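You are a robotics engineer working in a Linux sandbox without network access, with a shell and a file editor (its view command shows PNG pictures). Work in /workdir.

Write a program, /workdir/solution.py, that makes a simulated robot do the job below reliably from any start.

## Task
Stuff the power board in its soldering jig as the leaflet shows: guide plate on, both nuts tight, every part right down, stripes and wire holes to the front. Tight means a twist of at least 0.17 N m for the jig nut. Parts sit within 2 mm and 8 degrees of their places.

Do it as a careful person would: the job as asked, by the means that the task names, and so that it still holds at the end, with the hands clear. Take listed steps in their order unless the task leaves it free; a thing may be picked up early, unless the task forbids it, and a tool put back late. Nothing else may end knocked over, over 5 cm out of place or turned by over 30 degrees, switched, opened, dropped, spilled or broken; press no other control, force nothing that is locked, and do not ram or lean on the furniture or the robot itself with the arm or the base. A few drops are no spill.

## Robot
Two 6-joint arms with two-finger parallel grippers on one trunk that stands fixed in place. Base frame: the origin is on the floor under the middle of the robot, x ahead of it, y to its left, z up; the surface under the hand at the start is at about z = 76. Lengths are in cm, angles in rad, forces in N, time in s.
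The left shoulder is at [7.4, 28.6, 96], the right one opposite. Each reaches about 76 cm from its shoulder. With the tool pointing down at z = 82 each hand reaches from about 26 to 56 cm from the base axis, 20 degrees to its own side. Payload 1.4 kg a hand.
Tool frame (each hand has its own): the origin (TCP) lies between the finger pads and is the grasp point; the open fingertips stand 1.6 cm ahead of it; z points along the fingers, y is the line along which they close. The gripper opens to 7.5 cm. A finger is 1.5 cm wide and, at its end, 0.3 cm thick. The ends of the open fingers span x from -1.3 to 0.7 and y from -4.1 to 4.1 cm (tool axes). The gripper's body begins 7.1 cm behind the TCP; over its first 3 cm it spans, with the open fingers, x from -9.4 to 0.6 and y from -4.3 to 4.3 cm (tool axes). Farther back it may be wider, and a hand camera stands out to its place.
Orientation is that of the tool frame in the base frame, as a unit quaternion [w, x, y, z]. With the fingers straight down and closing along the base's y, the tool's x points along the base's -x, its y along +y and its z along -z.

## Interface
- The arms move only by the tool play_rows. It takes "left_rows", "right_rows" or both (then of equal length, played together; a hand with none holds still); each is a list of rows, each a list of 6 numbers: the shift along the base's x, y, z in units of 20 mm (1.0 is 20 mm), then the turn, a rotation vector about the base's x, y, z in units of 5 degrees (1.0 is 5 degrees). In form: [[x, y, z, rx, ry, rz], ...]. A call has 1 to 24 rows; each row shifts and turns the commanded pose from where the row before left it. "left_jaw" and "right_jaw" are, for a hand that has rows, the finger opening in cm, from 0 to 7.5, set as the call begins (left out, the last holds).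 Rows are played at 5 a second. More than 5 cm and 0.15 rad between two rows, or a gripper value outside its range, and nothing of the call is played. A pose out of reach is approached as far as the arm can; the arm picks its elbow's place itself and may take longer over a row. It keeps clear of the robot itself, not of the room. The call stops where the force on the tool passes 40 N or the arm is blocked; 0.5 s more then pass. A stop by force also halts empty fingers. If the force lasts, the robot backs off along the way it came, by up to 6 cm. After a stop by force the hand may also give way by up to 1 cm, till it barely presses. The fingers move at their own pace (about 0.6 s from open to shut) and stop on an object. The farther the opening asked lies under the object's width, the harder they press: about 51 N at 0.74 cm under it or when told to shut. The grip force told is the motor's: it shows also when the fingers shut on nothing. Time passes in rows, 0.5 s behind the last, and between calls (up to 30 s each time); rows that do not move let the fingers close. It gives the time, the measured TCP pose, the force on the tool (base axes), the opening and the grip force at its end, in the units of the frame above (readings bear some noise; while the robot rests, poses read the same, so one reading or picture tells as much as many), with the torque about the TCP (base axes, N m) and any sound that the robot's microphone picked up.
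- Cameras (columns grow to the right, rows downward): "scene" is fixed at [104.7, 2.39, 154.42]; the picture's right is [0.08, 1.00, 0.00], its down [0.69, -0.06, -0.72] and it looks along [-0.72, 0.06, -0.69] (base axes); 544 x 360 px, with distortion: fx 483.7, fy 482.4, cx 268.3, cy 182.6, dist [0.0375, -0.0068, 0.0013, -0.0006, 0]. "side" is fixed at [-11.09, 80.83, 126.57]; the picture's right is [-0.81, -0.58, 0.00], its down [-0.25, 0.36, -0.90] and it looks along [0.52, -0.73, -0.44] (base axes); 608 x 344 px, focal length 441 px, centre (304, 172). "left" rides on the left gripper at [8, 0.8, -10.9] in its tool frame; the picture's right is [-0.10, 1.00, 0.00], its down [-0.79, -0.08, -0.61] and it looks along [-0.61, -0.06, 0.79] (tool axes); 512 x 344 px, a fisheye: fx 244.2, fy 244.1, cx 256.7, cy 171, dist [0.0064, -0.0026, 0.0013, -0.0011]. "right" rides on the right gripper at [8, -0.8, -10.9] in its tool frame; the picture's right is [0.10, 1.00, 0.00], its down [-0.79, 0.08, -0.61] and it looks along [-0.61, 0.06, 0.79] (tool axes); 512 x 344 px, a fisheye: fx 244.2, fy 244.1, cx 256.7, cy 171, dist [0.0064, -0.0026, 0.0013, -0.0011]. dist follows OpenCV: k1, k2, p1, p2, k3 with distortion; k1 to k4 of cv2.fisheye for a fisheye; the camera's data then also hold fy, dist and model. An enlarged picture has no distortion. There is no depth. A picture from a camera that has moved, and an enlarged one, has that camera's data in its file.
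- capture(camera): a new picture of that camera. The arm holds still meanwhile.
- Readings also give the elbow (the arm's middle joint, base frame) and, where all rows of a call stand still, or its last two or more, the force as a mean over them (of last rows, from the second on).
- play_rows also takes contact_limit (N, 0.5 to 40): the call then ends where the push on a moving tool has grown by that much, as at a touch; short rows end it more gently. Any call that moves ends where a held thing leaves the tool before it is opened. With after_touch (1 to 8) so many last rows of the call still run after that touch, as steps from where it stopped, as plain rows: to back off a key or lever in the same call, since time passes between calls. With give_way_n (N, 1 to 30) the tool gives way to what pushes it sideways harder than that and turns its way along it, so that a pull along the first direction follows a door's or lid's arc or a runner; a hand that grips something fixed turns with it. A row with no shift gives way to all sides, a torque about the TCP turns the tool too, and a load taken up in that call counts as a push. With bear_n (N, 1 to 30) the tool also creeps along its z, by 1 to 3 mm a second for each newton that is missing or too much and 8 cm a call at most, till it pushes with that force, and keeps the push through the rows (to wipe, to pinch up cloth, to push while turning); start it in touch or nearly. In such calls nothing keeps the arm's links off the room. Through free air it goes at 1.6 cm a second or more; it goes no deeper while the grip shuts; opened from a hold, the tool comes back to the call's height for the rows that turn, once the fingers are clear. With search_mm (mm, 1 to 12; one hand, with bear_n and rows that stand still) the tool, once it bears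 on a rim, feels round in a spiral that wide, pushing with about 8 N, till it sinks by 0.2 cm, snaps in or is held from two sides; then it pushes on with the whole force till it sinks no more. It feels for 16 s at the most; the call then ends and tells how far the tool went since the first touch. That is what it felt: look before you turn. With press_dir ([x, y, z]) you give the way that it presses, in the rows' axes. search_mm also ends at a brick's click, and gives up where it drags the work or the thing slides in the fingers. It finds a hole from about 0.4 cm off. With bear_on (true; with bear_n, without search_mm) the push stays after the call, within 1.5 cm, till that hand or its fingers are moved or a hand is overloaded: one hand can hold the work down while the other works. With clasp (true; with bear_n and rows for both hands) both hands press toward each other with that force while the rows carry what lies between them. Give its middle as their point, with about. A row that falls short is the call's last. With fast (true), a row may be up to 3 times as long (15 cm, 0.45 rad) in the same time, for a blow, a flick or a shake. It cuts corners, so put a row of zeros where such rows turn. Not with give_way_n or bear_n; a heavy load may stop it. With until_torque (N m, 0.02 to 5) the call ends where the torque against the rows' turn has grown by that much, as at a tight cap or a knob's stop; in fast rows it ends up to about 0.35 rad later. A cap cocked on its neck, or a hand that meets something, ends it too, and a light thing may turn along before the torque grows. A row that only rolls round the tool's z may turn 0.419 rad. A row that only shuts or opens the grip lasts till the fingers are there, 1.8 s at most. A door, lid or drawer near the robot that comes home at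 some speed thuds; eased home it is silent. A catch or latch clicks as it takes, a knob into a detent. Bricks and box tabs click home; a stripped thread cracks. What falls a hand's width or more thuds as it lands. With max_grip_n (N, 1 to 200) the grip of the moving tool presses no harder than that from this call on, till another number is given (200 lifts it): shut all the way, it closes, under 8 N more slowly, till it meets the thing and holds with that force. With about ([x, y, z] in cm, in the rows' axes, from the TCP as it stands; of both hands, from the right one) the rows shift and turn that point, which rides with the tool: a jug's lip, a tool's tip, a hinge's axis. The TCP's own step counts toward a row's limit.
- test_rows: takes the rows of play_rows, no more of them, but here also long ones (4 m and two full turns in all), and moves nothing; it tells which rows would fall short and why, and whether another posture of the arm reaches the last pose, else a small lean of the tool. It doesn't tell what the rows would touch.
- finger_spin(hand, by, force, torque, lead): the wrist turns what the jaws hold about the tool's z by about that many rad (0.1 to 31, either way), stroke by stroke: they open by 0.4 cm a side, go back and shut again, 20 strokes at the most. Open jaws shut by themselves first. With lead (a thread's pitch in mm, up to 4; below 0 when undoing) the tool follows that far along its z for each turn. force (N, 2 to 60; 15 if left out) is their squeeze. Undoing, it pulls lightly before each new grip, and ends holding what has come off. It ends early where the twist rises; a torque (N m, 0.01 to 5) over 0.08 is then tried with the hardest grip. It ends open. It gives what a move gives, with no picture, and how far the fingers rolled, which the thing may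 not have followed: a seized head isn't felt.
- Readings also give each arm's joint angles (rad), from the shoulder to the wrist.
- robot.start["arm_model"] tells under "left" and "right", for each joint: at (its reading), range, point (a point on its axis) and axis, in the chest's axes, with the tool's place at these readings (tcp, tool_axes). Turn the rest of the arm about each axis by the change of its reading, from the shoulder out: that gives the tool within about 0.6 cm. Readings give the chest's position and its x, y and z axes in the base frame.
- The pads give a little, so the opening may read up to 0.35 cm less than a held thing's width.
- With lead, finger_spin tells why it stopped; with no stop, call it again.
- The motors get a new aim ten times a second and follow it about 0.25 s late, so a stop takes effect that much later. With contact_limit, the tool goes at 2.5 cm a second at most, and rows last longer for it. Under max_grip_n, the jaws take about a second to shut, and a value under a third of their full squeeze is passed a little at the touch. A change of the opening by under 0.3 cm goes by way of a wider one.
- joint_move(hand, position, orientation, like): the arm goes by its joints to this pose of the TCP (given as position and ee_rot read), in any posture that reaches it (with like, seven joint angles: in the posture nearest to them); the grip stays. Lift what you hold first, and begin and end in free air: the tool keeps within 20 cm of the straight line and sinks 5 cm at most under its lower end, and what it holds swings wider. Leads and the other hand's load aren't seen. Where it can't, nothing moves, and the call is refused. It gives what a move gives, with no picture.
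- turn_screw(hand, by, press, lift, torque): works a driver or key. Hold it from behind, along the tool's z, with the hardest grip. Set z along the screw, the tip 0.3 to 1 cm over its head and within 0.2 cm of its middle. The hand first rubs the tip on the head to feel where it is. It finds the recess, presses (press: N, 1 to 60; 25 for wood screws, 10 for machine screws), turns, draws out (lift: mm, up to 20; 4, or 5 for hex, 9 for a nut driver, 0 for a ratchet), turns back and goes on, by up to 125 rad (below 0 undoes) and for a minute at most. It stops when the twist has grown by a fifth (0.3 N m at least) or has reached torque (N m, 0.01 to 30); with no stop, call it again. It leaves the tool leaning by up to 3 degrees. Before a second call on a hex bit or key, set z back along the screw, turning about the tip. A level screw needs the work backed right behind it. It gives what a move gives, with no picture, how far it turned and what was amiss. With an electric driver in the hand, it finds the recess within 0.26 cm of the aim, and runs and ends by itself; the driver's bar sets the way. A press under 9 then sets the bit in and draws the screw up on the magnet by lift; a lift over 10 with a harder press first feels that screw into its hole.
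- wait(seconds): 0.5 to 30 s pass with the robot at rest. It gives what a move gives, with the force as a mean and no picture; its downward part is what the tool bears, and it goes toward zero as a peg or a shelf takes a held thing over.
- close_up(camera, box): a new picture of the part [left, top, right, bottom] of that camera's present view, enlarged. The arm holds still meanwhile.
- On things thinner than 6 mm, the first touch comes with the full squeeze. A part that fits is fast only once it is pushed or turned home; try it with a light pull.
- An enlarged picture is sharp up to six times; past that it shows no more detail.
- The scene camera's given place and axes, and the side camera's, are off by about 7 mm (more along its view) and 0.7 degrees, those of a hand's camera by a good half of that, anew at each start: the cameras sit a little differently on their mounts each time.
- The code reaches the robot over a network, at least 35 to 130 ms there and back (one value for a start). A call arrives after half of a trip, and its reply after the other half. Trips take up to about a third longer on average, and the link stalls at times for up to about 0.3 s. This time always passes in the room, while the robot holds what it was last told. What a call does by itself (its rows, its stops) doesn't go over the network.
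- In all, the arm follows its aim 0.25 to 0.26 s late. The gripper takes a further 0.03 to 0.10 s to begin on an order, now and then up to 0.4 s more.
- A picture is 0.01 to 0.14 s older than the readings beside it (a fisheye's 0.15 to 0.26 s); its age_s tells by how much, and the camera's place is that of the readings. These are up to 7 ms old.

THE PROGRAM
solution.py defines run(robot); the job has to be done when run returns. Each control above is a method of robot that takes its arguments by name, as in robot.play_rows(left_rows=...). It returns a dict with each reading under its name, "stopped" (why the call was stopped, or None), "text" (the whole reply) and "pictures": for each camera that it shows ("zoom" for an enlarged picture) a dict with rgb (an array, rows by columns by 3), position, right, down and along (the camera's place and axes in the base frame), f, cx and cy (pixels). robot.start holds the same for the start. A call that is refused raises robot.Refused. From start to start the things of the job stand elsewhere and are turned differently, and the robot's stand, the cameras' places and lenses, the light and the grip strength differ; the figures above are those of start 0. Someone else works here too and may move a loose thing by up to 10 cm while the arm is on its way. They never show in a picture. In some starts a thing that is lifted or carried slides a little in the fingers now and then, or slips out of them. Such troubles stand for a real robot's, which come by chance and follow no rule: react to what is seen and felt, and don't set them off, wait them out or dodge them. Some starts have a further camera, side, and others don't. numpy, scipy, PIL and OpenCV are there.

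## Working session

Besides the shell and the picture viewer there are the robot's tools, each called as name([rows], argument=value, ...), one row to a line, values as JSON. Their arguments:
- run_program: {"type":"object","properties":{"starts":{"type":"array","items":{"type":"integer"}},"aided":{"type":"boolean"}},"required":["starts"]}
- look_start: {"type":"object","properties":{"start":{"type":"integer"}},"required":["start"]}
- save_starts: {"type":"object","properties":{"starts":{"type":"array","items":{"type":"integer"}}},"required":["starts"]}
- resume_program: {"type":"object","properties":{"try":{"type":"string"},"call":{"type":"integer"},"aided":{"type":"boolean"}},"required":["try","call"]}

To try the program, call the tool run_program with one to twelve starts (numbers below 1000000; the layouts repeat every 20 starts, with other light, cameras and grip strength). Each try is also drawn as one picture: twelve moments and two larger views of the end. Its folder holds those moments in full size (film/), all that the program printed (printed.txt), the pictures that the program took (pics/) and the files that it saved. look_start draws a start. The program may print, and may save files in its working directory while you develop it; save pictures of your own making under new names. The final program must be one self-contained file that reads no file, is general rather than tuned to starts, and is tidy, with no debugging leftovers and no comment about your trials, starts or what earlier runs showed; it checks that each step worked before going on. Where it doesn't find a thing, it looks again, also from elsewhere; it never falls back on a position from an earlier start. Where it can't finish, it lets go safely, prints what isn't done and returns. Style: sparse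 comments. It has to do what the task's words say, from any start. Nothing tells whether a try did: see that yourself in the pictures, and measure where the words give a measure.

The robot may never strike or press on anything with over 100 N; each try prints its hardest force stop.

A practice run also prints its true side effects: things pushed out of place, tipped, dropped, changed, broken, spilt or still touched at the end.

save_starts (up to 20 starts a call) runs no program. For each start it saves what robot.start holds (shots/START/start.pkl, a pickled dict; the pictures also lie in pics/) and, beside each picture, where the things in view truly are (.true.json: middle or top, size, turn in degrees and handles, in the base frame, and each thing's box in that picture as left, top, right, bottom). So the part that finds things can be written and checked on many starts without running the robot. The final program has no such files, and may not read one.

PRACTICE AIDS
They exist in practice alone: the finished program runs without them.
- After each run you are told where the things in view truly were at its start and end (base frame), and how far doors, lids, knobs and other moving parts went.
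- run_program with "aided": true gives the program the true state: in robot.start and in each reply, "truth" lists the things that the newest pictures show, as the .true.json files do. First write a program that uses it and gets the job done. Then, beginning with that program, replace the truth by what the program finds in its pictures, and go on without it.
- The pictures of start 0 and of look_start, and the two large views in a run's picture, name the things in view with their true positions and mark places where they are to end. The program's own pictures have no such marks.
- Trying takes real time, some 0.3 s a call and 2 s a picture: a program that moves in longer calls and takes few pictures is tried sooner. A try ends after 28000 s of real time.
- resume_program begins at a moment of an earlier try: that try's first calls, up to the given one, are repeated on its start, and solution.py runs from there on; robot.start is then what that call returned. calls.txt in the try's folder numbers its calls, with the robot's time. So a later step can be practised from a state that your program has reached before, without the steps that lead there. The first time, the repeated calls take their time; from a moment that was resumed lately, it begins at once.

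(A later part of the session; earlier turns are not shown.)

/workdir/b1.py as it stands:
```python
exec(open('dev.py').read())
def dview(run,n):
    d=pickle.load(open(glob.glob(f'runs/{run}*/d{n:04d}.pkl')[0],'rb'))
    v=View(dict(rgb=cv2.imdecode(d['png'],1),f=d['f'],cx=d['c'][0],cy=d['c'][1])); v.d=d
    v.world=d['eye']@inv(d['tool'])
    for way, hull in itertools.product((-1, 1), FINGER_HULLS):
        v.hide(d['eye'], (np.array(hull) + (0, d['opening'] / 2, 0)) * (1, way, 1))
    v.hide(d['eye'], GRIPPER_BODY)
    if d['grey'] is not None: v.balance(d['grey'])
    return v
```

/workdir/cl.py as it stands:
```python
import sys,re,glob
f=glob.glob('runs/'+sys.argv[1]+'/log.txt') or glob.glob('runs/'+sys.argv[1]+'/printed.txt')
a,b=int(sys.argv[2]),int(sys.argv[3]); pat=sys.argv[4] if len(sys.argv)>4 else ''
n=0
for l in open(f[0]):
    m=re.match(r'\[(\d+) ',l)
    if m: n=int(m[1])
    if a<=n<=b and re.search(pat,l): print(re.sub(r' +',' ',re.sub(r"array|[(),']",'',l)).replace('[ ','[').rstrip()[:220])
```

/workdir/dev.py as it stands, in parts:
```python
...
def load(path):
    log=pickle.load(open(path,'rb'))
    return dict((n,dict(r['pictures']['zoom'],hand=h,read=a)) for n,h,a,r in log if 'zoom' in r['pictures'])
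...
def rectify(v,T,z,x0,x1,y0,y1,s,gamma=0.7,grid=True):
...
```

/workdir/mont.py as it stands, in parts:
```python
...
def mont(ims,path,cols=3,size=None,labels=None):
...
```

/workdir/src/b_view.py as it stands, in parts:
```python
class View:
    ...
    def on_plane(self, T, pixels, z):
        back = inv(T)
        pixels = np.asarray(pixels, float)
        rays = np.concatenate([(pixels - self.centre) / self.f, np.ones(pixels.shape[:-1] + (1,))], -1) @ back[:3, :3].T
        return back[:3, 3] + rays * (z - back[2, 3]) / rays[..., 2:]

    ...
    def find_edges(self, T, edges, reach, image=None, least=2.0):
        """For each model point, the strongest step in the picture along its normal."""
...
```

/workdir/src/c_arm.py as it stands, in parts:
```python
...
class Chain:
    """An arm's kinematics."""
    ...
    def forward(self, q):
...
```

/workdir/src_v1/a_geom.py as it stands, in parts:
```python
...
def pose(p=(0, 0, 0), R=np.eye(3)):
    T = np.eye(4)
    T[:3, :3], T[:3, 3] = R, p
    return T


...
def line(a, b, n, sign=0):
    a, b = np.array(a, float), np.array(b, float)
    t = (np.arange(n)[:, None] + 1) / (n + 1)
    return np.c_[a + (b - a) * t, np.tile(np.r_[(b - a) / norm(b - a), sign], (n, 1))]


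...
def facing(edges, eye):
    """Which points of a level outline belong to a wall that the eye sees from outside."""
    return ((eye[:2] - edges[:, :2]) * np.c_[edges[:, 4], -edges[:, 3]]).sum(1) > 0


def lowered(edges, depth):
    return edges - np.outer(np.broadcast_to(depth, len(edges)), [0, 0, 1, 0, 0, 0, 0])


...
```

View /workdir/v/a.png

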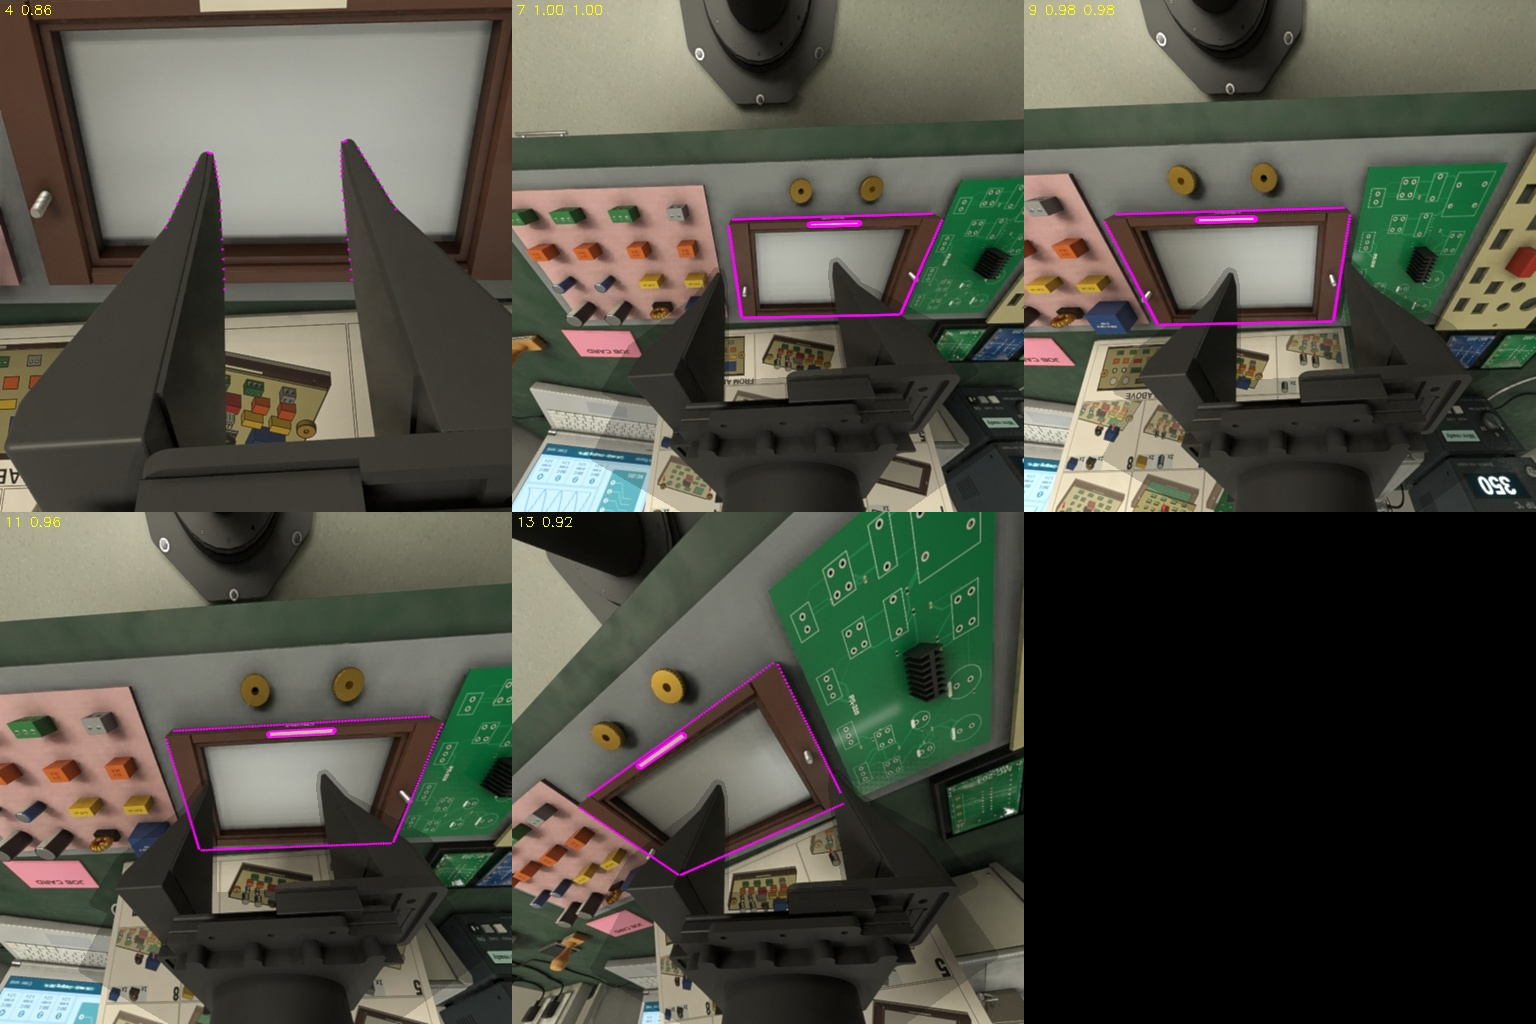

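```bash
cd /workdir && cat > c2.py <<'EOF'
exec(open('b1.py').read())
np.set_printoptions(precision=2)
ims=[]
for f in sorted(glob.glob('runs/015_start3/d0*.pkl')):
    d=pickle.load(open(f,'rb'))
    if not d['marks'] or d['marks'][-1][1]<0.85: continue
    v=dview('015',int(f[-8:-4])); seen=d['marks'][-1][0]
    T=seen@pose((0,0,-0.4)); eye=inv(T)[:3,3]
    L={'front':line((-12,-7.48,0),(12,-7.48,0),60),'right':line((12.48,-7,0),(12.48,7,0),40),'back':line((12,7.48,0),(-12,7.48,0),60),'left':line((-12.48,7,0),(-12.48,-7,0),40),
       'lf':line((-3,-7.4,0),(3,-7.4,0),30,-1),'lb':line((3,-6.9,0),(-3,-6.9,0),30,-1),'lr':line((3, -7.3, 0), (3, -7, 0), 14, -1),'ll':line((-3, -7, 0), (-3, -7.3, 0), 14, -1)}
    o=[]
    for k,e in L.items():
        fc=facing(e,eye)[0] and k[0]!='l' or (k=='left' and facing(e,eye)[0])
        e=lowered(e,1.7*fc)
        fo,n,se,g=v.find_edges(T,e,4)
        if g.sum()<10: o.append('%s    -  '%k); continue
        P=v.on_plane(T,fo[g],e[0,2]); out=np.c_[e[g,4],-e[g,3]]
        r=((P[:,:2]-e[g,:2])*out).sum(1); o.append('%s%s%6.2f'%(k,'*' if fc else ' ',np.median(r)))
    print(f[-8:-4],eye.round(0),' '.join(o))
    if len(ims)<6 and eye[1]<-9: ims.append(rectify(v,T,0,-14,14,-10,9,28))
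mont(ims,'v/a.png',2)
EOF
python c2.py | head -40
```

```text
0096 [-14.  -4.  14.] front  -0.09 right   0.57 back  -0.44 left*  0.04 lf  -0.02 lb  -0.05 lr   0.11 ll  -0.05
0098 [-13.   2.  16.] front  -0.09 right   0.39 back   0.02 left*  0.01 lf  -0.01 lb    -   lr    -   ll  -0.05
0100 [-19.  -2.  18.] front  -0.07 right   0.57 back   0.01 left* -0.06 lf   0.02 lb  -0.09 lr    -   ll  -0.04
0102 [ 9. -8. 17.] front* -0.04 right  -0.20 back    -   left    -   lf    -   lb    -   lr    -   ll    -  
0104 [ 7. -9. 17.] front* -0.03 right  -0.15 back    -   left    -   lf    -   lb    -   lr   0.06 ll    -  
0106 [-5. -5. 16.] front  -0.02 right   0.17 back  -0.45 left    -   lf  -0.03 lb   0.01 lr   0.08 ll  -0.05
0108 [-17. -13.  20.] front*  0.02 right   0.40 back  -0.35 left* -0.05 lf   0.00 lb  -0.02 lr   0.13 ll  -0.02
0110 [-22.   1.  14.] front  -0.14 right    -   back  -0.58 left* -0.06 lf  -0.02 lb  -0.04 lr   0.10 ll  -0.06
0112 [-22.  -9.  18.] front*  0.02 right    -   back  -0.40 left* -0.05 lf    -   lb    -   lr    -   ll    -  
0114 [  7. -15.  13.] front* -0.06 right  -0.09 back  -0.06 left    -   lf    -   lb    -   lr   0.05 ll    -  
0116 [-2. -7. 14.] front  -0.01 right   0.18 back  -0.35 left   0.03 lf    -   lb    -   lr    -   ll    -  
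0118 [-20.  -4.  17.] front  -0.03 right   0.59 back  -0.49 left* -0.06 lf  -0.03 lb  -0.03 lr   0.10 ll  -0.05
0120 [ 20. -21.  16.] front* -0.04 right*  0.09 back  -0.99 left   0.60 lf   0.03 lb  -0.00 lr   0.07 ll   0.04
0122 [ 15. -18.  14.] front* -0.06 right* -0.58 back  -0.14 left   0.57 lf  -0.00 lb   0.03 lr   0.07 ll   0.01
0124 [ 16. -16.  13.] front* -0.04 right*  0.12 back  -0.11 left   0.61 lf  -0.01 lb   0.03 lr   0.06 ll   0.02
0126 [ 12. -15.  20.] front* -0.01 right  -0.25 back  -0.34 left   0.23 lf  -0.03 lb   0.04 lr   0.06 ll  -0.01
0128 [ 11. -13.  17.] front* -0.03 right  -0.23 back  -0.31 left   0.29 lf  -0.03 lb   0.04 lr   0.06 ll  -0.02
0130 [  8. -12.  14.] front* -0.05 right  -0.15 back  -0.19 left   0.34 lf  -0.04 lb   0.05 lr   0.05 ll  -0.02
0132 [  4. -14.  18.] front* -0.01 right  -0.08 back  -0.32 left   0.09 lf  -0.02 lb   0.04 lr   0.08 ll  -0.02
0134 [  2. -10.  16.] front* -0.01 right   0.00 back  -0.33 left   0.11 lf  -0.04 lb   0.05 lr   0.05 ll  -0.03
0136 [  1. -10.  13.] front* -0.03 right   0.07 back  -0.20 left   0.17 lf  -0.04 lb   0.05 lr   0.06 ll  -0.03
0138 [  1. -16.  15.] front* -0.06 right   0.05 back  -0.15 left   0.12 lf  -0.02 lb   0.04 lr   0.06 ll  -0.03
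0140 [ 1. -7. 16.] front    -   right   0.04 back  -0.41 left   0.06 lf    -   lb    -   lr    -   ll    -  
0142 [ -0. -15.  13.] front* -0.06 right   0.15 back  -0.13 left   0.11 lf  -0.02 lb   0.05 lr   0.06 ll  -0.04
0144 [  0. -20.  18.] front* -0.08 right   0.00 back   0.21 left   0.02 lf   0.02 lb   0.01 lr   0.07 ll  -0.03
0146 [ -1. -15.  19.] front* -0.04 right   0.00 back  -0.34 left  -0.02 lf  -0.02 lb   0.04 lr   0.07 ll  -0.01
0148 [-2. -7. 16.] front    -   right   0.10 back  -0.42 left   0.00 lf    -   lb    -   lr    -   ll    -  
0150 [ -2. -16.  19.] front* -0.05 right   0.04 back  -0.29 left  -0.05 lf  -0.01 lb   0.04 lr   0.08 ll  -0.03
0152 [ -2. -10.  19.] front*  0.00 right   0.06 back  -0.41 left  -0.05 lf  -0.03 lb   0.04 lr   0.07 ll  -0.04
0154 [ -3. -21.  15.] front* -0.07 right   0.16 back  -1.12 left  -0.00 lf   0.05 lb  -0.00 lr   0.06 ll  -0.05
0156 [ -1. -11.  17.] front* -0.00 right   0.06 back  -0.33 left   0.03 lf  -0.03 lb   0.05 lr   0.07 ll  -0.03
0158 [ -7. -20.  17.] front* -0.06 right   0.18 back  -0.15 left    -   lf   0.03 lb  -0.01 lr   0.09 ll    -  
0160 [ -9. -11.  15.] front* -0.04 right   0.36 back  -0.28 left  -0.18 lf  -0.03 lb   0.05 lr   0.08 ll  -0.04
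0162 [-12. -13.  13.] front* -0.05 right   0.55 back  -0.12 left  -0.25 lf  -0.03 lb   0.05 lr   0.08 ll  -0.04
0164 [-5. -3. 17.] front    -   right    -   back  -0.44 left  -0.11 lf    -   lb    -   lr    -   ll    -  
0166 [-3. -9. 17.] front*  0.02 right    -   back  -0.37 left  -0.04 lf  -0.03 lb   0.05 lr    -   ll  -0.04
0170 [ 14. -11.  17.] front    -   right* -0.02 back    -   left    -   lf    -   lb    -   lr    -   ll    -  
0172 [11. -1. 19.] front  -0.01 right  -0.24 back   0.01 left    -   lf    -   lb    -   lr    -   ll    -  
0176 [17. -6. 17.] front    -   right*  0.07 back  -0.48 left    -   lf    -   lb    -   lr    -   ll    -  
0178 [ 26. -18.  17.] front* -0.04 right*  0.05 back  -0.14 left   0.72 lf   0.00 lb   0.01 lr   0.10 ll    -  
```

View /workdir/v/a.png

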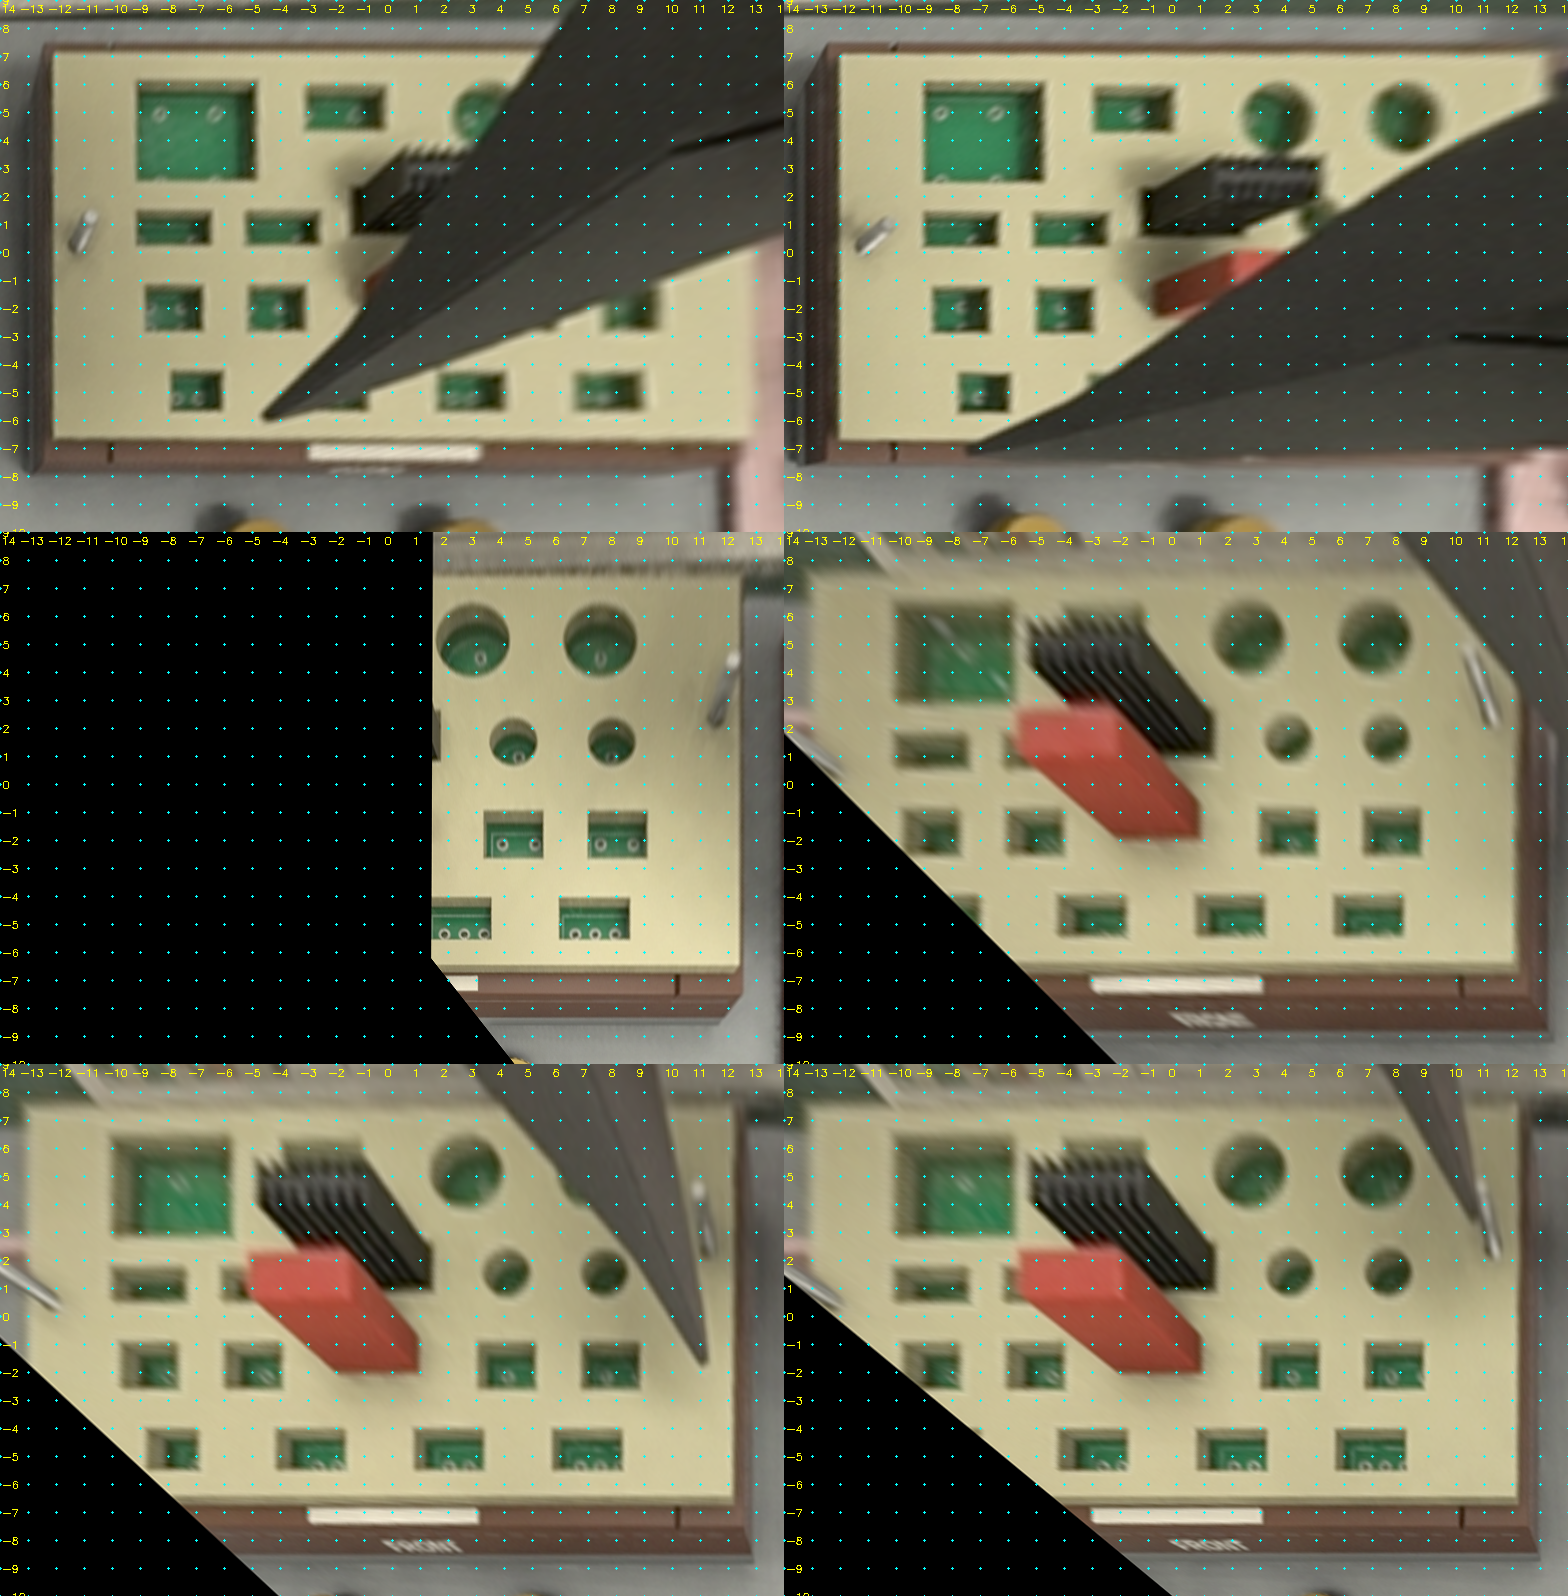

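```bash
cd /workdir && cat > c3.py <<'EOF'
exec(open('b1.py').read())
np.set_printoptions(precision=2)
for s in (0,1,7):
  M=pickle.load(open(f'runs/016_start{s}/moves.pkl','rb'))
  st=pickle.load(open(f'runs/016_start{s}/cp_survey.pkl','rb'))[1]
  for side in ('left','right'):
    ch=Chain.__new__(Chain); vars(ch).update(st[side]['chain'])
    A=[];B=[];N=[]
    for call,sd,q0,c0,cmds,q,band,free,tool,r,name in M:
        if sd!=side: continue
        r=np.array(r); F=r[:3]; Tq=r[3:6]; mot=r[9:][Chain.JOINTS]
        J=ch.forward(mot)[1]; tau=J[:3].T@F/100+J[3:].T@Tq
        A.append(cmds[-1]-mot); B.append(tau); N.append((call,free,name,F,Tq))
    A=np.array(A);B=np.array(B)
    k=[np.polyfit(A[:,j],B[:,j],1) for j in range(6)]
    print(s,side,'K',np.array(k)[:,0],'off',np.array(k)[:,1],'res mrad',np.array([np.std(B[:,j]-np.polyval(k[j],A[:,j]))/abs(k[j][0])*1e3 for j in range(6)]))
    if s==7 and side=='left':
        for a,b,n in list(zip(A,B,N))[:45]: print(n[0],n[1],(a*1e3).round(),b,n[3],n[4])
EOF
python c3.py
```

```text
0 left K [-43.46  -6.99 -91.25  42.47  -5.39  -6.72] off [0.08 0.16 0.53 0.03 0.01 0.01] res mrad [  7.18 223.62  18.38  41.59  26.91  26.74]
0 right K [-32.53   2.55 -59.81  17.79  -4.95 -10.23] off [ 0.11  0.5   0.41  0.51  0.01 -0.03] res mrad [  9.53 519.64  27.82  98.63  32.19  16.42]
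1 left K [ -38.14  -16.55 -102.05   29.9    -5.65   -3.27] off [-0.08  0.18  0.2   0.14  0.03 -0.  ] res mrad [ 8.87 88.01 13.29 52.8  22.16 38.4 ]
1 right K [ -31.02    7.59 -101.36   36.46   -7.25   -9.22] off [ 0.06  0.34  0.61  0.21  0.01 -0.01] res mrad [  9.09 174.24  11.45  48.65  14.73  15.13]
7 left K [-27.89   4.19 -94.99  38.25  -3.81  -6.75] off [ 0.09  0.01  0.83  0.37  0.02 -0.01] res mrad [  9.7  284.97  13.53  42.21  35.82  25.17]
1 True [ -4.  24. -35.  -3.   7. -19.] [ 0.23  0.91  2.57  1.88 -0.1  -0.03] [-7.7  1.9 -2. ] [-0.01  0.07  0.06]
3 True [  1.  36. -21.  15.  -5.  16.] [ 0.01  1.57  3.29  2.43  0.29 -0.35] [-9.5  6.  -4. ] [ 0.   -0.13 -0.09]
5 False [  6.  29. -19.  10.  -7.  12.] [ 0.3   0.98  2.43  1.93  0.11 -0.23] [-7.8  4.  -2.4] [ 0.03 -0.1  -0.05]
6 True [  2.   8.  24. -15.   7.  11.] [ 0.26  0.56  1.53  1.43 -0.06 -0.25] [-4.9  3.8 -1.2] [-0.07  0.01 -0.09]
8 True [  5. -21.  33. -27.  -6. -12.] [ 0.11 -0.67 -2.52 -1.85 -0.11  0.27] [ 7.4 -3.7  1.1] [0.1  0.08 0.1 ]
10 True [  6.  32. -33.  25. -11.  13.] [ 0.35  1.4   3.01  2.13  0.08 -0.28] [-8.   4.7 -2. ] [ 0.02 -0.08 -0.07]
12 True [  2.  14.  32. -23.  -4. -17.] [ 0.46 -0.8  -0.05  0.54 -0.15  0.12] [-1.8 -0.8  2.7] [0.07 0.06 0.04]
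14 True [  9. -23.  28. -29.  -3.  18.] [-0.74 -0.54 -2.31 -1.75  0.22  0.13] [ 7.4 -1.9 -0.1] [-0.02  0.07 -0.06]
16 True [-10. -40.  22.   1.  -9. -25.] [ 0.5   1.    0.45 -0.36 -0.17  0.19] [ 0.2 -1.9 -3.2] [ 0.03 -0.09  0.12]
18 True [ -6. -28.  45.   6.  -2.  -4.] [ 0.41 -0.57 -2.09 -1.69 -0.23  0.24] [ 6.2 -3.8  1.3] [ 0.07 -0.06  0.08]
20 True [ -0.  27. -11.  14.  11. -12.] [-0.25  1.55  3.09  2.25  0.1   0.03] [-10.2   1.4  -3.8] [-0.03 -0.06  0.1 ]
25 True [-17. -29.  20. -19.   5.  18.] [ 0.16 -0.72 -2.85 -2.15 -0.17  0.32] [ 9.1  0.  -0.6] [-0.05  0.05 -0.08]
27 True [ -6.  16.  17. -12. -14.  14.] [ 0.02 -0.94 -1.1  -0.41 -0.    0.03] [2.1 0.2 2. ] [ 0.06  0.11 -0.06]
29 True [ -6.  33.  15. -14. -14. -23.] [ 0.28 -0.96 -0.71 -0.06 -0.15  0.12] [ 0.8 -0.9  2.6] [0.08 0.12 0.09]
30 False [ -4.  30.  17. -12. -12. -17.] [ 0.16 -1.38 -0.94  0.1   0.04  0.11] [ 1.  -0.6  4.2] [0.25 0.36 0.09]
31 True [ -8. -25. -16.  18. -11. -13.] [0.21 1.48 1.09 0.08 0.05 0.08] [-0.4 -0.8 -4. ] [ 0.05 -0.05  0.1 ]
32 True [  9.  28. -26.  15.  -2. -17.] [ 0.36  2.04  3.85  2.84 -0.04 -0.13] [-11.1   4.5  -2.7] [-0.02 -0.09  0.08]
34 True [ 10.  23.  22. -18.  16.  -7.] [ 0.04 -1.03 -0.68 -0.06 -0.13  0.08] [ 0.4 -0.4  2.4] [-0.03  0.11  0.04]
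36 True [  6.  21.  24. -24. -14.   9.] [ 0.17 -0.19  0.59  0.75  0.01 -0.11] [-2.6  1.   1.4] [ 0.11  0.04 -0.05]
37 True [  3.  10.  11. -20.  -6. -18.] [ 0.16  1.3   1.86  1.19 -0.06  0.05] [-4.4  1.5 -1.5] [0.   0.06 0.12]
39 True [ -1. -33.  22.  10. -11. -17.] [ 0.34 -0.19 -2.06 -2.06 -0.11  0.29] [ 6.9 -4.4 -2.1] [-0.02 -0.1   0.11]
40 True [  8. -16.  10. -14.  -4.  -9.] [-0.62  0.75 -0.1  -0.49  0.25  0.04] [ 2.6  0.1 -2.2] [0.03 0.06 0.05]
42 False [ 10.  30.  19. -15.  -4. -10.] [-0.47 -1.09 -0.34  0.45  0.23 -0.03] [-0.1  1.1  3.4] [0.26 0.26 0.03]
43 False [-12. -22.  36.  -8.  -1. -21.] [ 0.89 -1.96 -3.84 -2.53 -0.24  0.42] [ 9.7 -7.2  1.8] [0.3  0.25 0.14]
44 False [  5.  38.  -6.  25.   9. -10.] [ 0.34  0.97  3.07  2.62  0.03 -0.14] [-10.6   4.2   1. ] [ 0.07 -0.21  0.06]
45 False [  8.  27.  36. -20. -18.  23.] [-0.48 -1.7  -0.85  0.12  0.35 -0.22] [0.4 1.3 4. ] [ 0.21 -0.03 -0.14]
47 True [ -5. -36.  24. -11. -11.  17.] [-0.2  -0.67 -3.1  -2.81  0.1   0.13] [10.8 -4.6 -1.5] [ 0.04  0.02 -0.07]
49 True [ -9. -31.  15. -14. -14.  14.] [ 0.21 -0.67 -3.16 -2.77  0.03  0.13] [10.5 -5.4 -1.6] [ 0.12  0.04 -0.09]
50 True [ -3. -33.   7. -13.  -6.   6.] [ 0.03  0.72 -1.12 -1.49  0.07  0.09] [ 5.9 -2.9 -3.3] [ 0.06  0.05 -0.02]
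52 False [ -5.  31.   8. -16. -14. -18.] [ 0.42 -0.28  0.95  1.2  -0.01  0.07] [-4.4  0.8  2.3] [0.25 0.07 0.14]
53 False [-13. -16.  27.  -1.  -6. -20.] [ 0.67 -1.28 -3.54 -2.62 -0.14  0.33] [10.1 -6.7  0.1] [0.25 0.2  0.07]
54 False [  6.  48. -23.  36.  11.  17.] [ 0.09  1.2   3.11  2.58  0.04 -0.28] [-9.5  4.6  0.6] [ 0.03  0.   -0.08]
55 False [  8.  36. -22.  20.   4.  14.] [-0.29  1.79  3.82  2.93  0.15 -0.34] [-10.9   6.2  -0.4] [-0.06 -0.09 -0.07]
57 True [-10. -36.  30. -18. -12.  12.] [ 0.08 -0.77 -3.23 -2.83  0.06  0.22] [10.8 -5.5 -1.1] [0.14 0.05 0.  ]
59 True [-3. 35. 12. -9. 10. 12.] [-0.1  -0.78 -0.24  0.22 -0.03 -0.04] [-0.6  0.6  2.1] [-0.02  0.06 -0.03]
60 True [ 10.  19.   6. -16.   4.   5.] [-0.57  0.82  1.46  1.05  0.19 -0.16] [-3.1  3.  -0.6] [-0.02  0.07 -0.04]
61 True [ 9. 12.  2. -7.  0.  1.] [-0.57  0.48  0.79  0.52  0.17 -0.09] [-1.4  2.1 -0.5] [-0.05  0.02 -0.01]
63 False [  8.  36. -17. -13. -11. -13.] [-0.09  1.76  3.16  2.26  0.12 -0.11] [-8.   4.  -1.2] [0.08 0.04 0.08]
64 False [-11.  -9.  21.   4.  -2. -14.] [ 0.14 -1.44 -3.6  -2.59  0.04  0.33] [10.4 -5.7  0.5] [0.26 0.2  0.12]
65 False [  7.  54. -27.  34.  14.  14.] [ 0.08  0.83  3.02  2.73  0.01 -0.29] [-9.8  4.8  1.7] [ 0.04  0.05 -0.08]
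66 False [ 11.  35. -17.  11.  11.  18.] [-0.13  2.28  3.94  2.8   0.09 -0.32] [-10.4   5.6  -1.6] [-0.06 -0.04 -0.08]
68 True [ -6. -28.  20. -12.  -9.  15.] [ 0.41 -0.8  -3.15 -2.75 -0.07  0.14] [10.2 -5.7 -1. ] [ 0.1   0.03 -0.1 ]
70 True [  8.  40.  11. -10.  11.  12.] [-0.41 -1.05 -0.61  0.01  0.06 -0.15] [0.6 1.  2.5] [-0.03  0.09 -0.13]
71 True [  9.  34.   6. -15.   4. -17.] [-0.43 -0.1   0.91  1.01  0.14 -0.07] [-3.2  2.5  1.5] [0.03 0.05 0.04]
72 True [  8. -30.   4.  -5.   1. -12.] [-0.21  0.14 -1.83 -1.91  0.02  0.26] [ 7.4 -3.4 -2.5] [-0.03  0.07  0.11]
7 right K [-19.3    4.91 -86.2   43.13  -7.77  -7.75] off [ 0.13  0.49  0.32  0.38  0.   -0.02] res mrad [ 16.94 262.27  13.76  38.    16.12  20.07]
```

```bash
cd /workdir && cat > c3.py <<'EOF'
exec(open('b1.py').read())
np.set_printoptions(precision=2)
for s in (0,7):
  M=pickle.load(open(f'runs/016_start{s}/moves.pkl','rb'))
  st=pickle.load(open(f'runs/016_start{s}/cp_survey.pkl','rb'))[1]
  for side in ('left','right'):
    ch=Chain.__new__(Chain); vars(ch).update(st[side]['chain'])
    A=[];B=[];N=[]
    for call,sd,q0,c0,cmds,q,band,free,tool,r,name in M:
        if sd!=side: continue
        r=np.array(r); F=r[:3]; Tq=r[3:6]; mot=r[9:][Chain.JOINTS]
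        J=ch.forward(mot)[1]; tau=np.r_[J[:3,:3].T@F/100,J[3:,3:].T@Tq]
        A.append(cmds[-1]-mot); B.append(tau); N.append((call,free,name,(q-q0),Tq))
    A=np.array(A);B=np.array(B)
    k=[np.polyfit(A[:,j],B[:,j],1) for j in range(6)]
    print(s,side,'K',np.array(k)[:,0],'off',np.array(k)[:,1],'res mrad',np.array([np.std(B[:,j]-np.polyval(k[j],A[:,j]))/abs(k[j][0])*1e3 for j in range(6)]))
    if s==7 and side=='left':
        for a,b,n in list(zip(A,B,N))[:30]: print(n[0],n[1],(a*1e3).round(),b,(n[3]*1e3).round())
EOF
python c3.py
```

```text
0 left K [-45.87  -6.67 -94.74  -4.02  -7.78  -4.87] off [0.09 0.12 0.51 0.02 0.03 0.  ] res mrad [  7.06 246.32  18.14  27.88  14.45   7.7 ]
0 right K [-32.64   1.56 -61.14  -3.66  -4.96  -4.57] off [ 0.1   0.51  0.41 -0.01  0.01  0.  ] res mrad [ 10.05 885.85  27.37  12.24   5.95   7.5 ]
7 left K [-31.22   3.72 -98.29  -4.35  -5.74  -5.06] off [ 0.1  -0.06  0.78  0.05  0.03 -0.  ] res mrad [  9.53 349.01  13.46  26.83  12.75   6.24]
1 True [ -4.  24. -35.  -3.   7. -19.] [ 0.29  0.84  2.5   0.06 -0.03  0.06] [-415.  232.  -98. -119.   18. -390.]
3 True [  1.  36. -21.  15.  -5.  16.] [-0.08  1.69  3.41 -0.11  0.06 -0.09] [ 171.  207. -352.  126.  -14.  154.]
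5 False [  6.  29. -19.  10.  -7.  12.] [ 0.25  1.05  2.51 -0.07  0.07 -0.05] [ 0.  2.  0.  4. -3.  2.]
6 True [  2.   8.  24. -15.   7.  11.] [ 0.17  0.6   1.56 -0.04 -0.06 -0.09] [ 186.  113. -199.   52.   48.  190.]
8 True [  5. -21.  33. -27.  -6. -12.] [ 0.21 -0.78 -2.63  0.11  0.07  0.1 ] [-330. -325.  649. -353.  -57. -318.]
10 True [  6.  32. -33.  25. -11.  13.] [ 0.28  1.46  3.07 -0.06  0.05 -0.08] [ 193.  224. -251.   32.  -12.  166.]
12 True [  2.  14.  32. -23.  -4. -17.] [ 0.5  -0.88 -0.12  0.08  0.05  0.04] [-249.   19.   26.  -11.   -9. -751.]
14 True [  9. -23.  28. -29.  -3.  18.] [-0.8  -0.6  -2.36  0.05 -0.05 -0.06] [ 167. -200.  304. -117.   31. 1022.]
16 True [-10. -40.  22.   1.  -9. -25.] [ 0.62  1.08  0.52 -0.08  0.06  0.12] [-141.  -19. -269.  278.  -12. -467.]
18 True [ -6. -28.  45.   6.  -2.  -4.] [ 0.49 -0.54 -2.06 -0.04  0.09  0.08] [ -4.  -2.  21.   5. -10. -29.]
20 True [ -0.  27. -11.  14.  11. -12.] [-0.15  1.62  3.15 -0.06 -0.02  0.1 ] [-225.  197. -288.  103.    4. -211.]
25 True [-17. -29.  20. -19.   5.  18.] [ 0.08 -0.77 -2.91  0.05 -0.05 -0.08] [-171. -118.  541. -428.  124. 1370.]
27 True [ -6.  16.  17. -12. -14.  14.] [-0.04 -1.04 -1.2   0.1   0.07 -0.07] [-38.  59.  30. -82. -23.  17.]
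29 True [ -6.  33.  15. -14. -14. -23.] [ 0.37 -1.07 -0.82  0.11  0.1   0.08] [  0.  19.  38. -72.  -2.  -9.]
30 False [ -4.  30.  17. -12. -12. -17.] [ 0.25 -1.71 -1.26  0.32  0.3   0.06] [-2.  0.  0. -2. -2. -1.]
31 True [ -8. -25. -16.  18. -11. -13.] [ 0.31  1.54  1.14 -0.06  0.05  0.1 ] [  -5. -111. -131.  234.    0.   -9.]
32 True [  9.  28. -26.  15.  -2. -17.] [ 0.44  2.13  3.94 -0.09  0.03  0.07] [  554.   249.  -417.    17.   -70. -1011.]
34 True [ 10.  23.  22. -18.  16.  -7.] [ 0.08 -1.12 -0.77  0.09 -0.06  0.05] [   0.   29.   82. -121.   10.  -17.]
36 True [  6.  21.  24. -24. -14.   9.] [ 0.12 -0.27  0.5   0.08  0.07 -0.07] [  0.  27.   2. -23.   0.  11.]
37 True [  3.  10.  11. -20.  -6. -18.] [ 0.28  1.25  1.8   0.05 -0.    0.12] [ 0.  0.  0. -7.  0. -1.]
39 True [ -1. -33.  22.  10. -11. -17.] [ 0.45 -0.09 -1.96 -0.1   0.04  0.1 ] [-11.   0.   0.  10.  -8.  -5.]
40 True [  8. -16.  10. -14.  -4.  -9.] [-0.57  0.68 -0.16  0.07  0.01  0.05] [ 4.  0.  0. -5.  0.  0.]
42 False [ 10.  30.  19. -15.  -4. -10.] [-0.44 -1.43 -0.68  0.34  0.14  0.  ] [  0.   3.  21. -31.   0.   0.]
43 False [-12. -22.  36.  -8.  -1. -21.] [ 1.03 -2.31 -4.19  0.35  0.2   0.1 ] [ -1. -33.  56. -32.  -2.  -5.]
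44 False [  5.  38.  -6.  25.   9. -10.] [ 0.4   1.14  3.24 -0.16  0.16  0.04] [   6.  106. -158.  116.   17.   -4.]
45 False [  8.  27.  36. -20. -18.  23.] [-0.62 -1.75 -0.91  0.06  0.18 -0.17] [2. 0. 0. 0. 0. 2.]
47 True [ -5. -36.  24. -11. -11.  17.] [-0.27 -0.7  -3.14  0.03  0.01 -0.07] [ -6. -81.  58. -20. -15.   7.]
49 True [ -9. -31.  15. -14. -14.  14.] [ 0.12 -0.76 -3.24  0.08  0.07 -0.11] [  0. -12.  54. -54.  -2.   0.]
50 True [ -3. -33.   7. -13.  -6.   6.] [ 0.01  0.65 -1.19  0.07  0.03 -0.03] [ 0. -2.  0. -5.  0.  0.]
52 False [ -5.  31.   8. -16. -14. -18.] [ 0.56 -0.45  0.78  0.16  0.23  0.1 ] [  0.  13.   0. -11.  -7.  -5.]
7 right K [-18.31   4.42 -88.02  -3.56  -6.32  -5.28] off [0.11 0.49 0.32 0.01 0.   0.  ] res mrad [ 17.52 303.2   13.56   9.24   5.61   6.29]
```

```bash
cd /workdir && cat > c4.py <<'EOF'
exec(open('b1.py').read())
np.set_printoptions(precision=1)
R={}
for s in range(8):
  M=pickle.load(open(f'runs/016_start{s}/moves.pkl','rb'))
  for side in ('left','right'):
    L=[m for m in M if m[1]==side]
    for a,b in zip(L,L[1:]):
        if not(a[7] and b[7]): continue
        ma,mb=np.array(a[9][9:])[Chain.JOINTS],np.array(b[9][9:])[Chain.JOINTS]
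        s0=b[3]-a[5]; s1=b[4][-1]-b[5]; ta=a[5]-a[2]; tb=b[5]-b[2]
        for j in range(6):
            if abs(tb[j])<0.003 or abs(tb[j])>0.15 or np.sign(tb[j])!=np.sign(s1[j]): continue
            if abs(ta[j])<0.003: kind='idle'
            elif np.sign(s0[j])==np.sign(s1[j]): kind='same'
            else: kind='rev'
            R.setdefault((j,kind,abs(tb[j])<0.02),[]).append((abs(s1[j])-abs(s0[j]),abs(s1[j])-b[6][j],abs(s1[j]),len(b[4]),abs(tb[j])))
for k in sorted(R):
    A=np.array(R[k])*1e3
    print(k,len(A),'vs last: %.1f+-%.1f'%(np.median(A[:,0]),1.48*np.median(np.abs(A[:,0]-np.median(A[:,0])))),'vs band: %.1f+-%.1f'%(np.median(A[:,1]),1.48*np.median(np.abs(A[:,1]-np.median(A[:,1])))),'slack %.1f'%np.median(A[:,2]))
EOF
python c4.py; python cl.py 016_start1 60 135 'plate|settle|observe|search|bear' | cut -c1-230
```

```text
(0, 'idle', np.False_) 14 vs last: -1.9+-4.2 vs band: -2.4+-2.7 slack 6.4
(0, 'idle', np.True_) 33 vs last: -0.6+-3.8 vs band: 2.4+-5.2 slack 11.4
(0, 'rev', np.False_) 9 vs last: 0.5+-6.4 vs band: 0.2+-5.5 slack 8.8
(0, 'rev', np.True_) 37 vs last: -1.1+-3.6 vs band: -2.0+-3.5 slack 7.4
(0, 'same', np.False_) 4 vs last: -2.5+-4.1 vs band: -2.9+-4.3 slack 6.6
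(0, 'same', np.True_) 19 vs last: -0.7+-2.4 vs band: 0.2+-3.1 slack 10.1
(1, 'idle', np.False_) 15 vs last: -5.9+-16.0 vs band: -0.7+-12.1 slack 30.4
(1, 'idle', np.True_) 36 vs last: -0.8+-4.6 vs band: 6.9+-6.4 slack 35.4
(1, 'rev', np.False_) 57 vs last: -1.6+-7.7 vs band: -2.7+-8.0 slack 24.5
(1, 'rev', np.True_) 26 vs last: 3.3+-8.5 vs band: 2.6+-7.3 slack 31.0
(1, 'same', np.False_) 64 vs last: -2.2+-6.9 vs band: -2.3+-6.4 slack 24.9
(1, 'same', np.True_) 43 vs last: -1.1+-6.4 vs band: 0.2+-8.6 slack 28.9
(2, 'idle', np.False_) 7 vs last: 13.9+-19.2 vs band: 0.1+-4.5 slack 19.1
(2, 'idle', np.True_) 14 vs last: 14.0+-16.2 vs band: -1.7+-8.1 slack 17.4
(2, 'rev', np.False_) 95 vs last: -1.3+-9.6 vs band: -2.4+-8.8 slack 16.0
(2, 'rev', np.True_) 10 vs last: 7.0+-11.1 vs band: -3.1+-8.6 slack 15.5
(2, 'same', np.False_) 68 vs last: -2.6+-7.9 vs band: -1.5+-6.5 slack 18.0
(2, 'same', np.True_) 37 vs last: -9.3+-13.9 vs band: -7.8+-11.1 slack 12.5
(3, 'idle', np.False_) 8 vs last: 9.3+-6.8 vs band: 4.2+-6.7 slack 22.0
(3, 'idle', np.True_) 27 vs last: 1.7+-13.4 vs band: -1.7+-6.7 slack 14.0
(3, 'rev', np.False_) 110 vs last: 0.9+-8.2 vs band: 0.7+-7.5 slack 18.0
(3, 'rev', np.True_) 38 vs last: 1.1+-6.7 vs band: -1.4+-5.0 slack 15.5
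(3, 'same', np.False_) 109 vs last: 1.3+-7.5 vs band: 1.5+-7.4 slack 17.8
(3, 'same', np.True_) 44 vs last: -4.4+-7.0 vs band: -3.1+-9.2 slack 12.9
(4, 'idle', np.False_) 41 vs last: 2.8+-4.1 vs band: 0.7+-4.1 slack 16.5
(4, 'idle', np.True_) 49 vs last: 1.7+-6.0 vs band: 1.4+-3.6 slack 16.9
(4, 'rev', np.False_) 28 vs last: -0.8+-5.8 vs band: -2.3+-6.1 slack 14.0
(4, 'rev', np.True_) 49 vs last: 1.7+-3.6 vs band: 0.3+-3.6 slack 15.5
(4, 'same', np.False_) 6 vs last: -1.0+-3.1 vs band: -1.9+-3.2 slack 13.6
(4, 'same', np.True_) 64 vs last: -2.9+-2.3 vs band: -1.9+-3.0 slack 13.8
(5, 'idle', np.False_) 17 vs last: 3.9+-3.0 vs band: 1.9+-2.4 slack 18.2
(5, 'idle', np.True_) 37 vs last: -1.5+-4.1 vs band: 0.2+-3.8 slack 15.8
(5, 'rev', np.False_) 5 vs last: -2.8+-1.9 vs band: -1.2+-3.9 slack 16.0
(5, 'rev', np.True_) 52 vs last: 0.3+-4.3 vs band: -0.9+-3.7 slack 15.3
(5, 'same', np.False_) 26 vs last: -5.5+-5.2 vs band: -3.3+-4.7 slack 13.9
(5, 'same', np.True_) 55 vs last: -4.6+-4.5 vs band: -3.1+-4.2 slack 13.9
[61 75s] settle True 2 [0.1 0.03 0.04 -0.07 -0.49 0.14]
[65 82s] observe left [-0.17 -0.06 -0.04 -0.16 0.04 -0.35] 179
[67 85s] observe left [-0.15 0.15 -0.15 -0.33 0.95 0.91] 158
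[73 92s] settle True 5 [0.04 0.04 0.09 -0.17 -0.08 0.09]
[74 92s] observe left [-0.06 0.1 -0.02 -0.17 0.47 0.44] 152
[76 94s] settle True 1 [-0.04 0.01 0.13 0.03 0.13 -0.03]
[77 94s] observe left [-0.02 0.01 0.05 -0.08 0.14 -0.14] 156
[78 96s] plate [-0. -0.19 1.27 -0.01 -0.02 -0.3 ]
[80 99s] observe left [0.04 -0.03 0.11 -0.1 -0.31 -0.3 ] 166
[80 99s] plate off [0.04 -0.14 1.08 3.04 -0.92 -0.88]
[82 101s] observe left [-0.06 0.04 -0.12 -0.12 0.39 0.39] 170
[87 107s] settle True 4 [0.05 -0.01 0.07 0.11 0.39 -0.01]
[88 107s] observe left [-0.05 0.05 -0.13 0.01 0.32 0.2 ] 156
[90 109s] settle True 1 [-0.02 -0.03 -0.04 -0.07 0.04 0.11]
[91 109s] observe left [0. 0.02 0.01 -0.07 0.09 -0.03] 161
[92 111s] plate [-0.05 -0.11 1.32 -0.09 -0.13 -0.17]
[94 114s] observe left [-0.03 0.14 0.1 -0.13 0.29 0.4 ] 124
[94 114s] plate off [-0.05 -0.17 0.94 2.37 -1.3 0. ]
[96 116s] observe left [0.01 0.06 -0.14 0.02 0.08 -0.09] 174
[102 123s] settle False 5 [-0.26 0.15 -0.03 0.42 0.68 0.01]
[103 123s] observe left [-0.15 -0.02 -0.07 -0.02 0.31 -0.01] 172
[106 126s] settle True 2 [-0.04 0.01 -0.01 -0.12 0.31 0.05]
[107 126s] observe left [-0.02 -0.02 -0.05 -0.2 0.39 -0.48] 153
[110 130s] settle True 2 [-0.03 0.04 0.13 -0.1 0.14 -0.19]
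[111 130s] observe left [0.03 0.02 0.04 -0.13 0.04 0.31] 172
[112 132s] plate [0.02 0.16 1.52 0.41 -0.15 -0.02]
[113 138s] play_rows {bear_n: 6 search_mm: 4} [the left tool went since the first touch: [-0.05 -0.05 -0.61] stopped in row 3 left hand: it sank and bears again or is held from two sides; the commanded pose is now the me
[113 138s] plate [-0.18 0.14 0.8 1.56 1.55 -0.27]
[115 140s] observe left [-0.14 -0.08 0.04 -0.1 0.28 0.27] 159
[115 140s] plate off [-0.12 0.07 0.85 2.04 3.02 0.18]
[117 142s] observe left [-0. 0.03 -0.17 -0.01 0.23 -0.63] 148
[121 147s] settle True 3 [-0.05 -0.02 0.05 -0.02 0.3 -0.03]
[122 147s] observe left [-0.08 0.09 -0.07 -0.02 0.57 0.06] 157
[125 150s] settle True 2 [0.06 0. 0.03 0.04 -0.18 0.04]
[126 150s] observe left [0.09 0.01 0.02 -0.18 0.1 0.04] 154
[127 153s] plate [-0.13 -0.1 1.46 -0.01 0.09 0.04]
[128 162s] play_rows {bear_n: 6 search_mm: 4} [the left tool went since the first touch: [0.2 -0.06 -1.27] stopped in row 3 left hand: it sank and bears again or is held from two sides; the commanded pose is now the meas
[128 162s] plate [-0.2 0.15 0.08 1.61 0.35 0.26]
[130 163s] observe left [-0.23 -0.01 -0.08 0.13 0.46 0.34] 136
[130 163s] plate off [-0.03 -0.02 -0.09 0.06 0.2 0.62]
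[134 168s] observe left [0.29 -0.12 0.31 -0.36 -1.03 -0.04] 423
[134 168s] plate [0.17 0.36 0.09 0. 0. 0.51]
```

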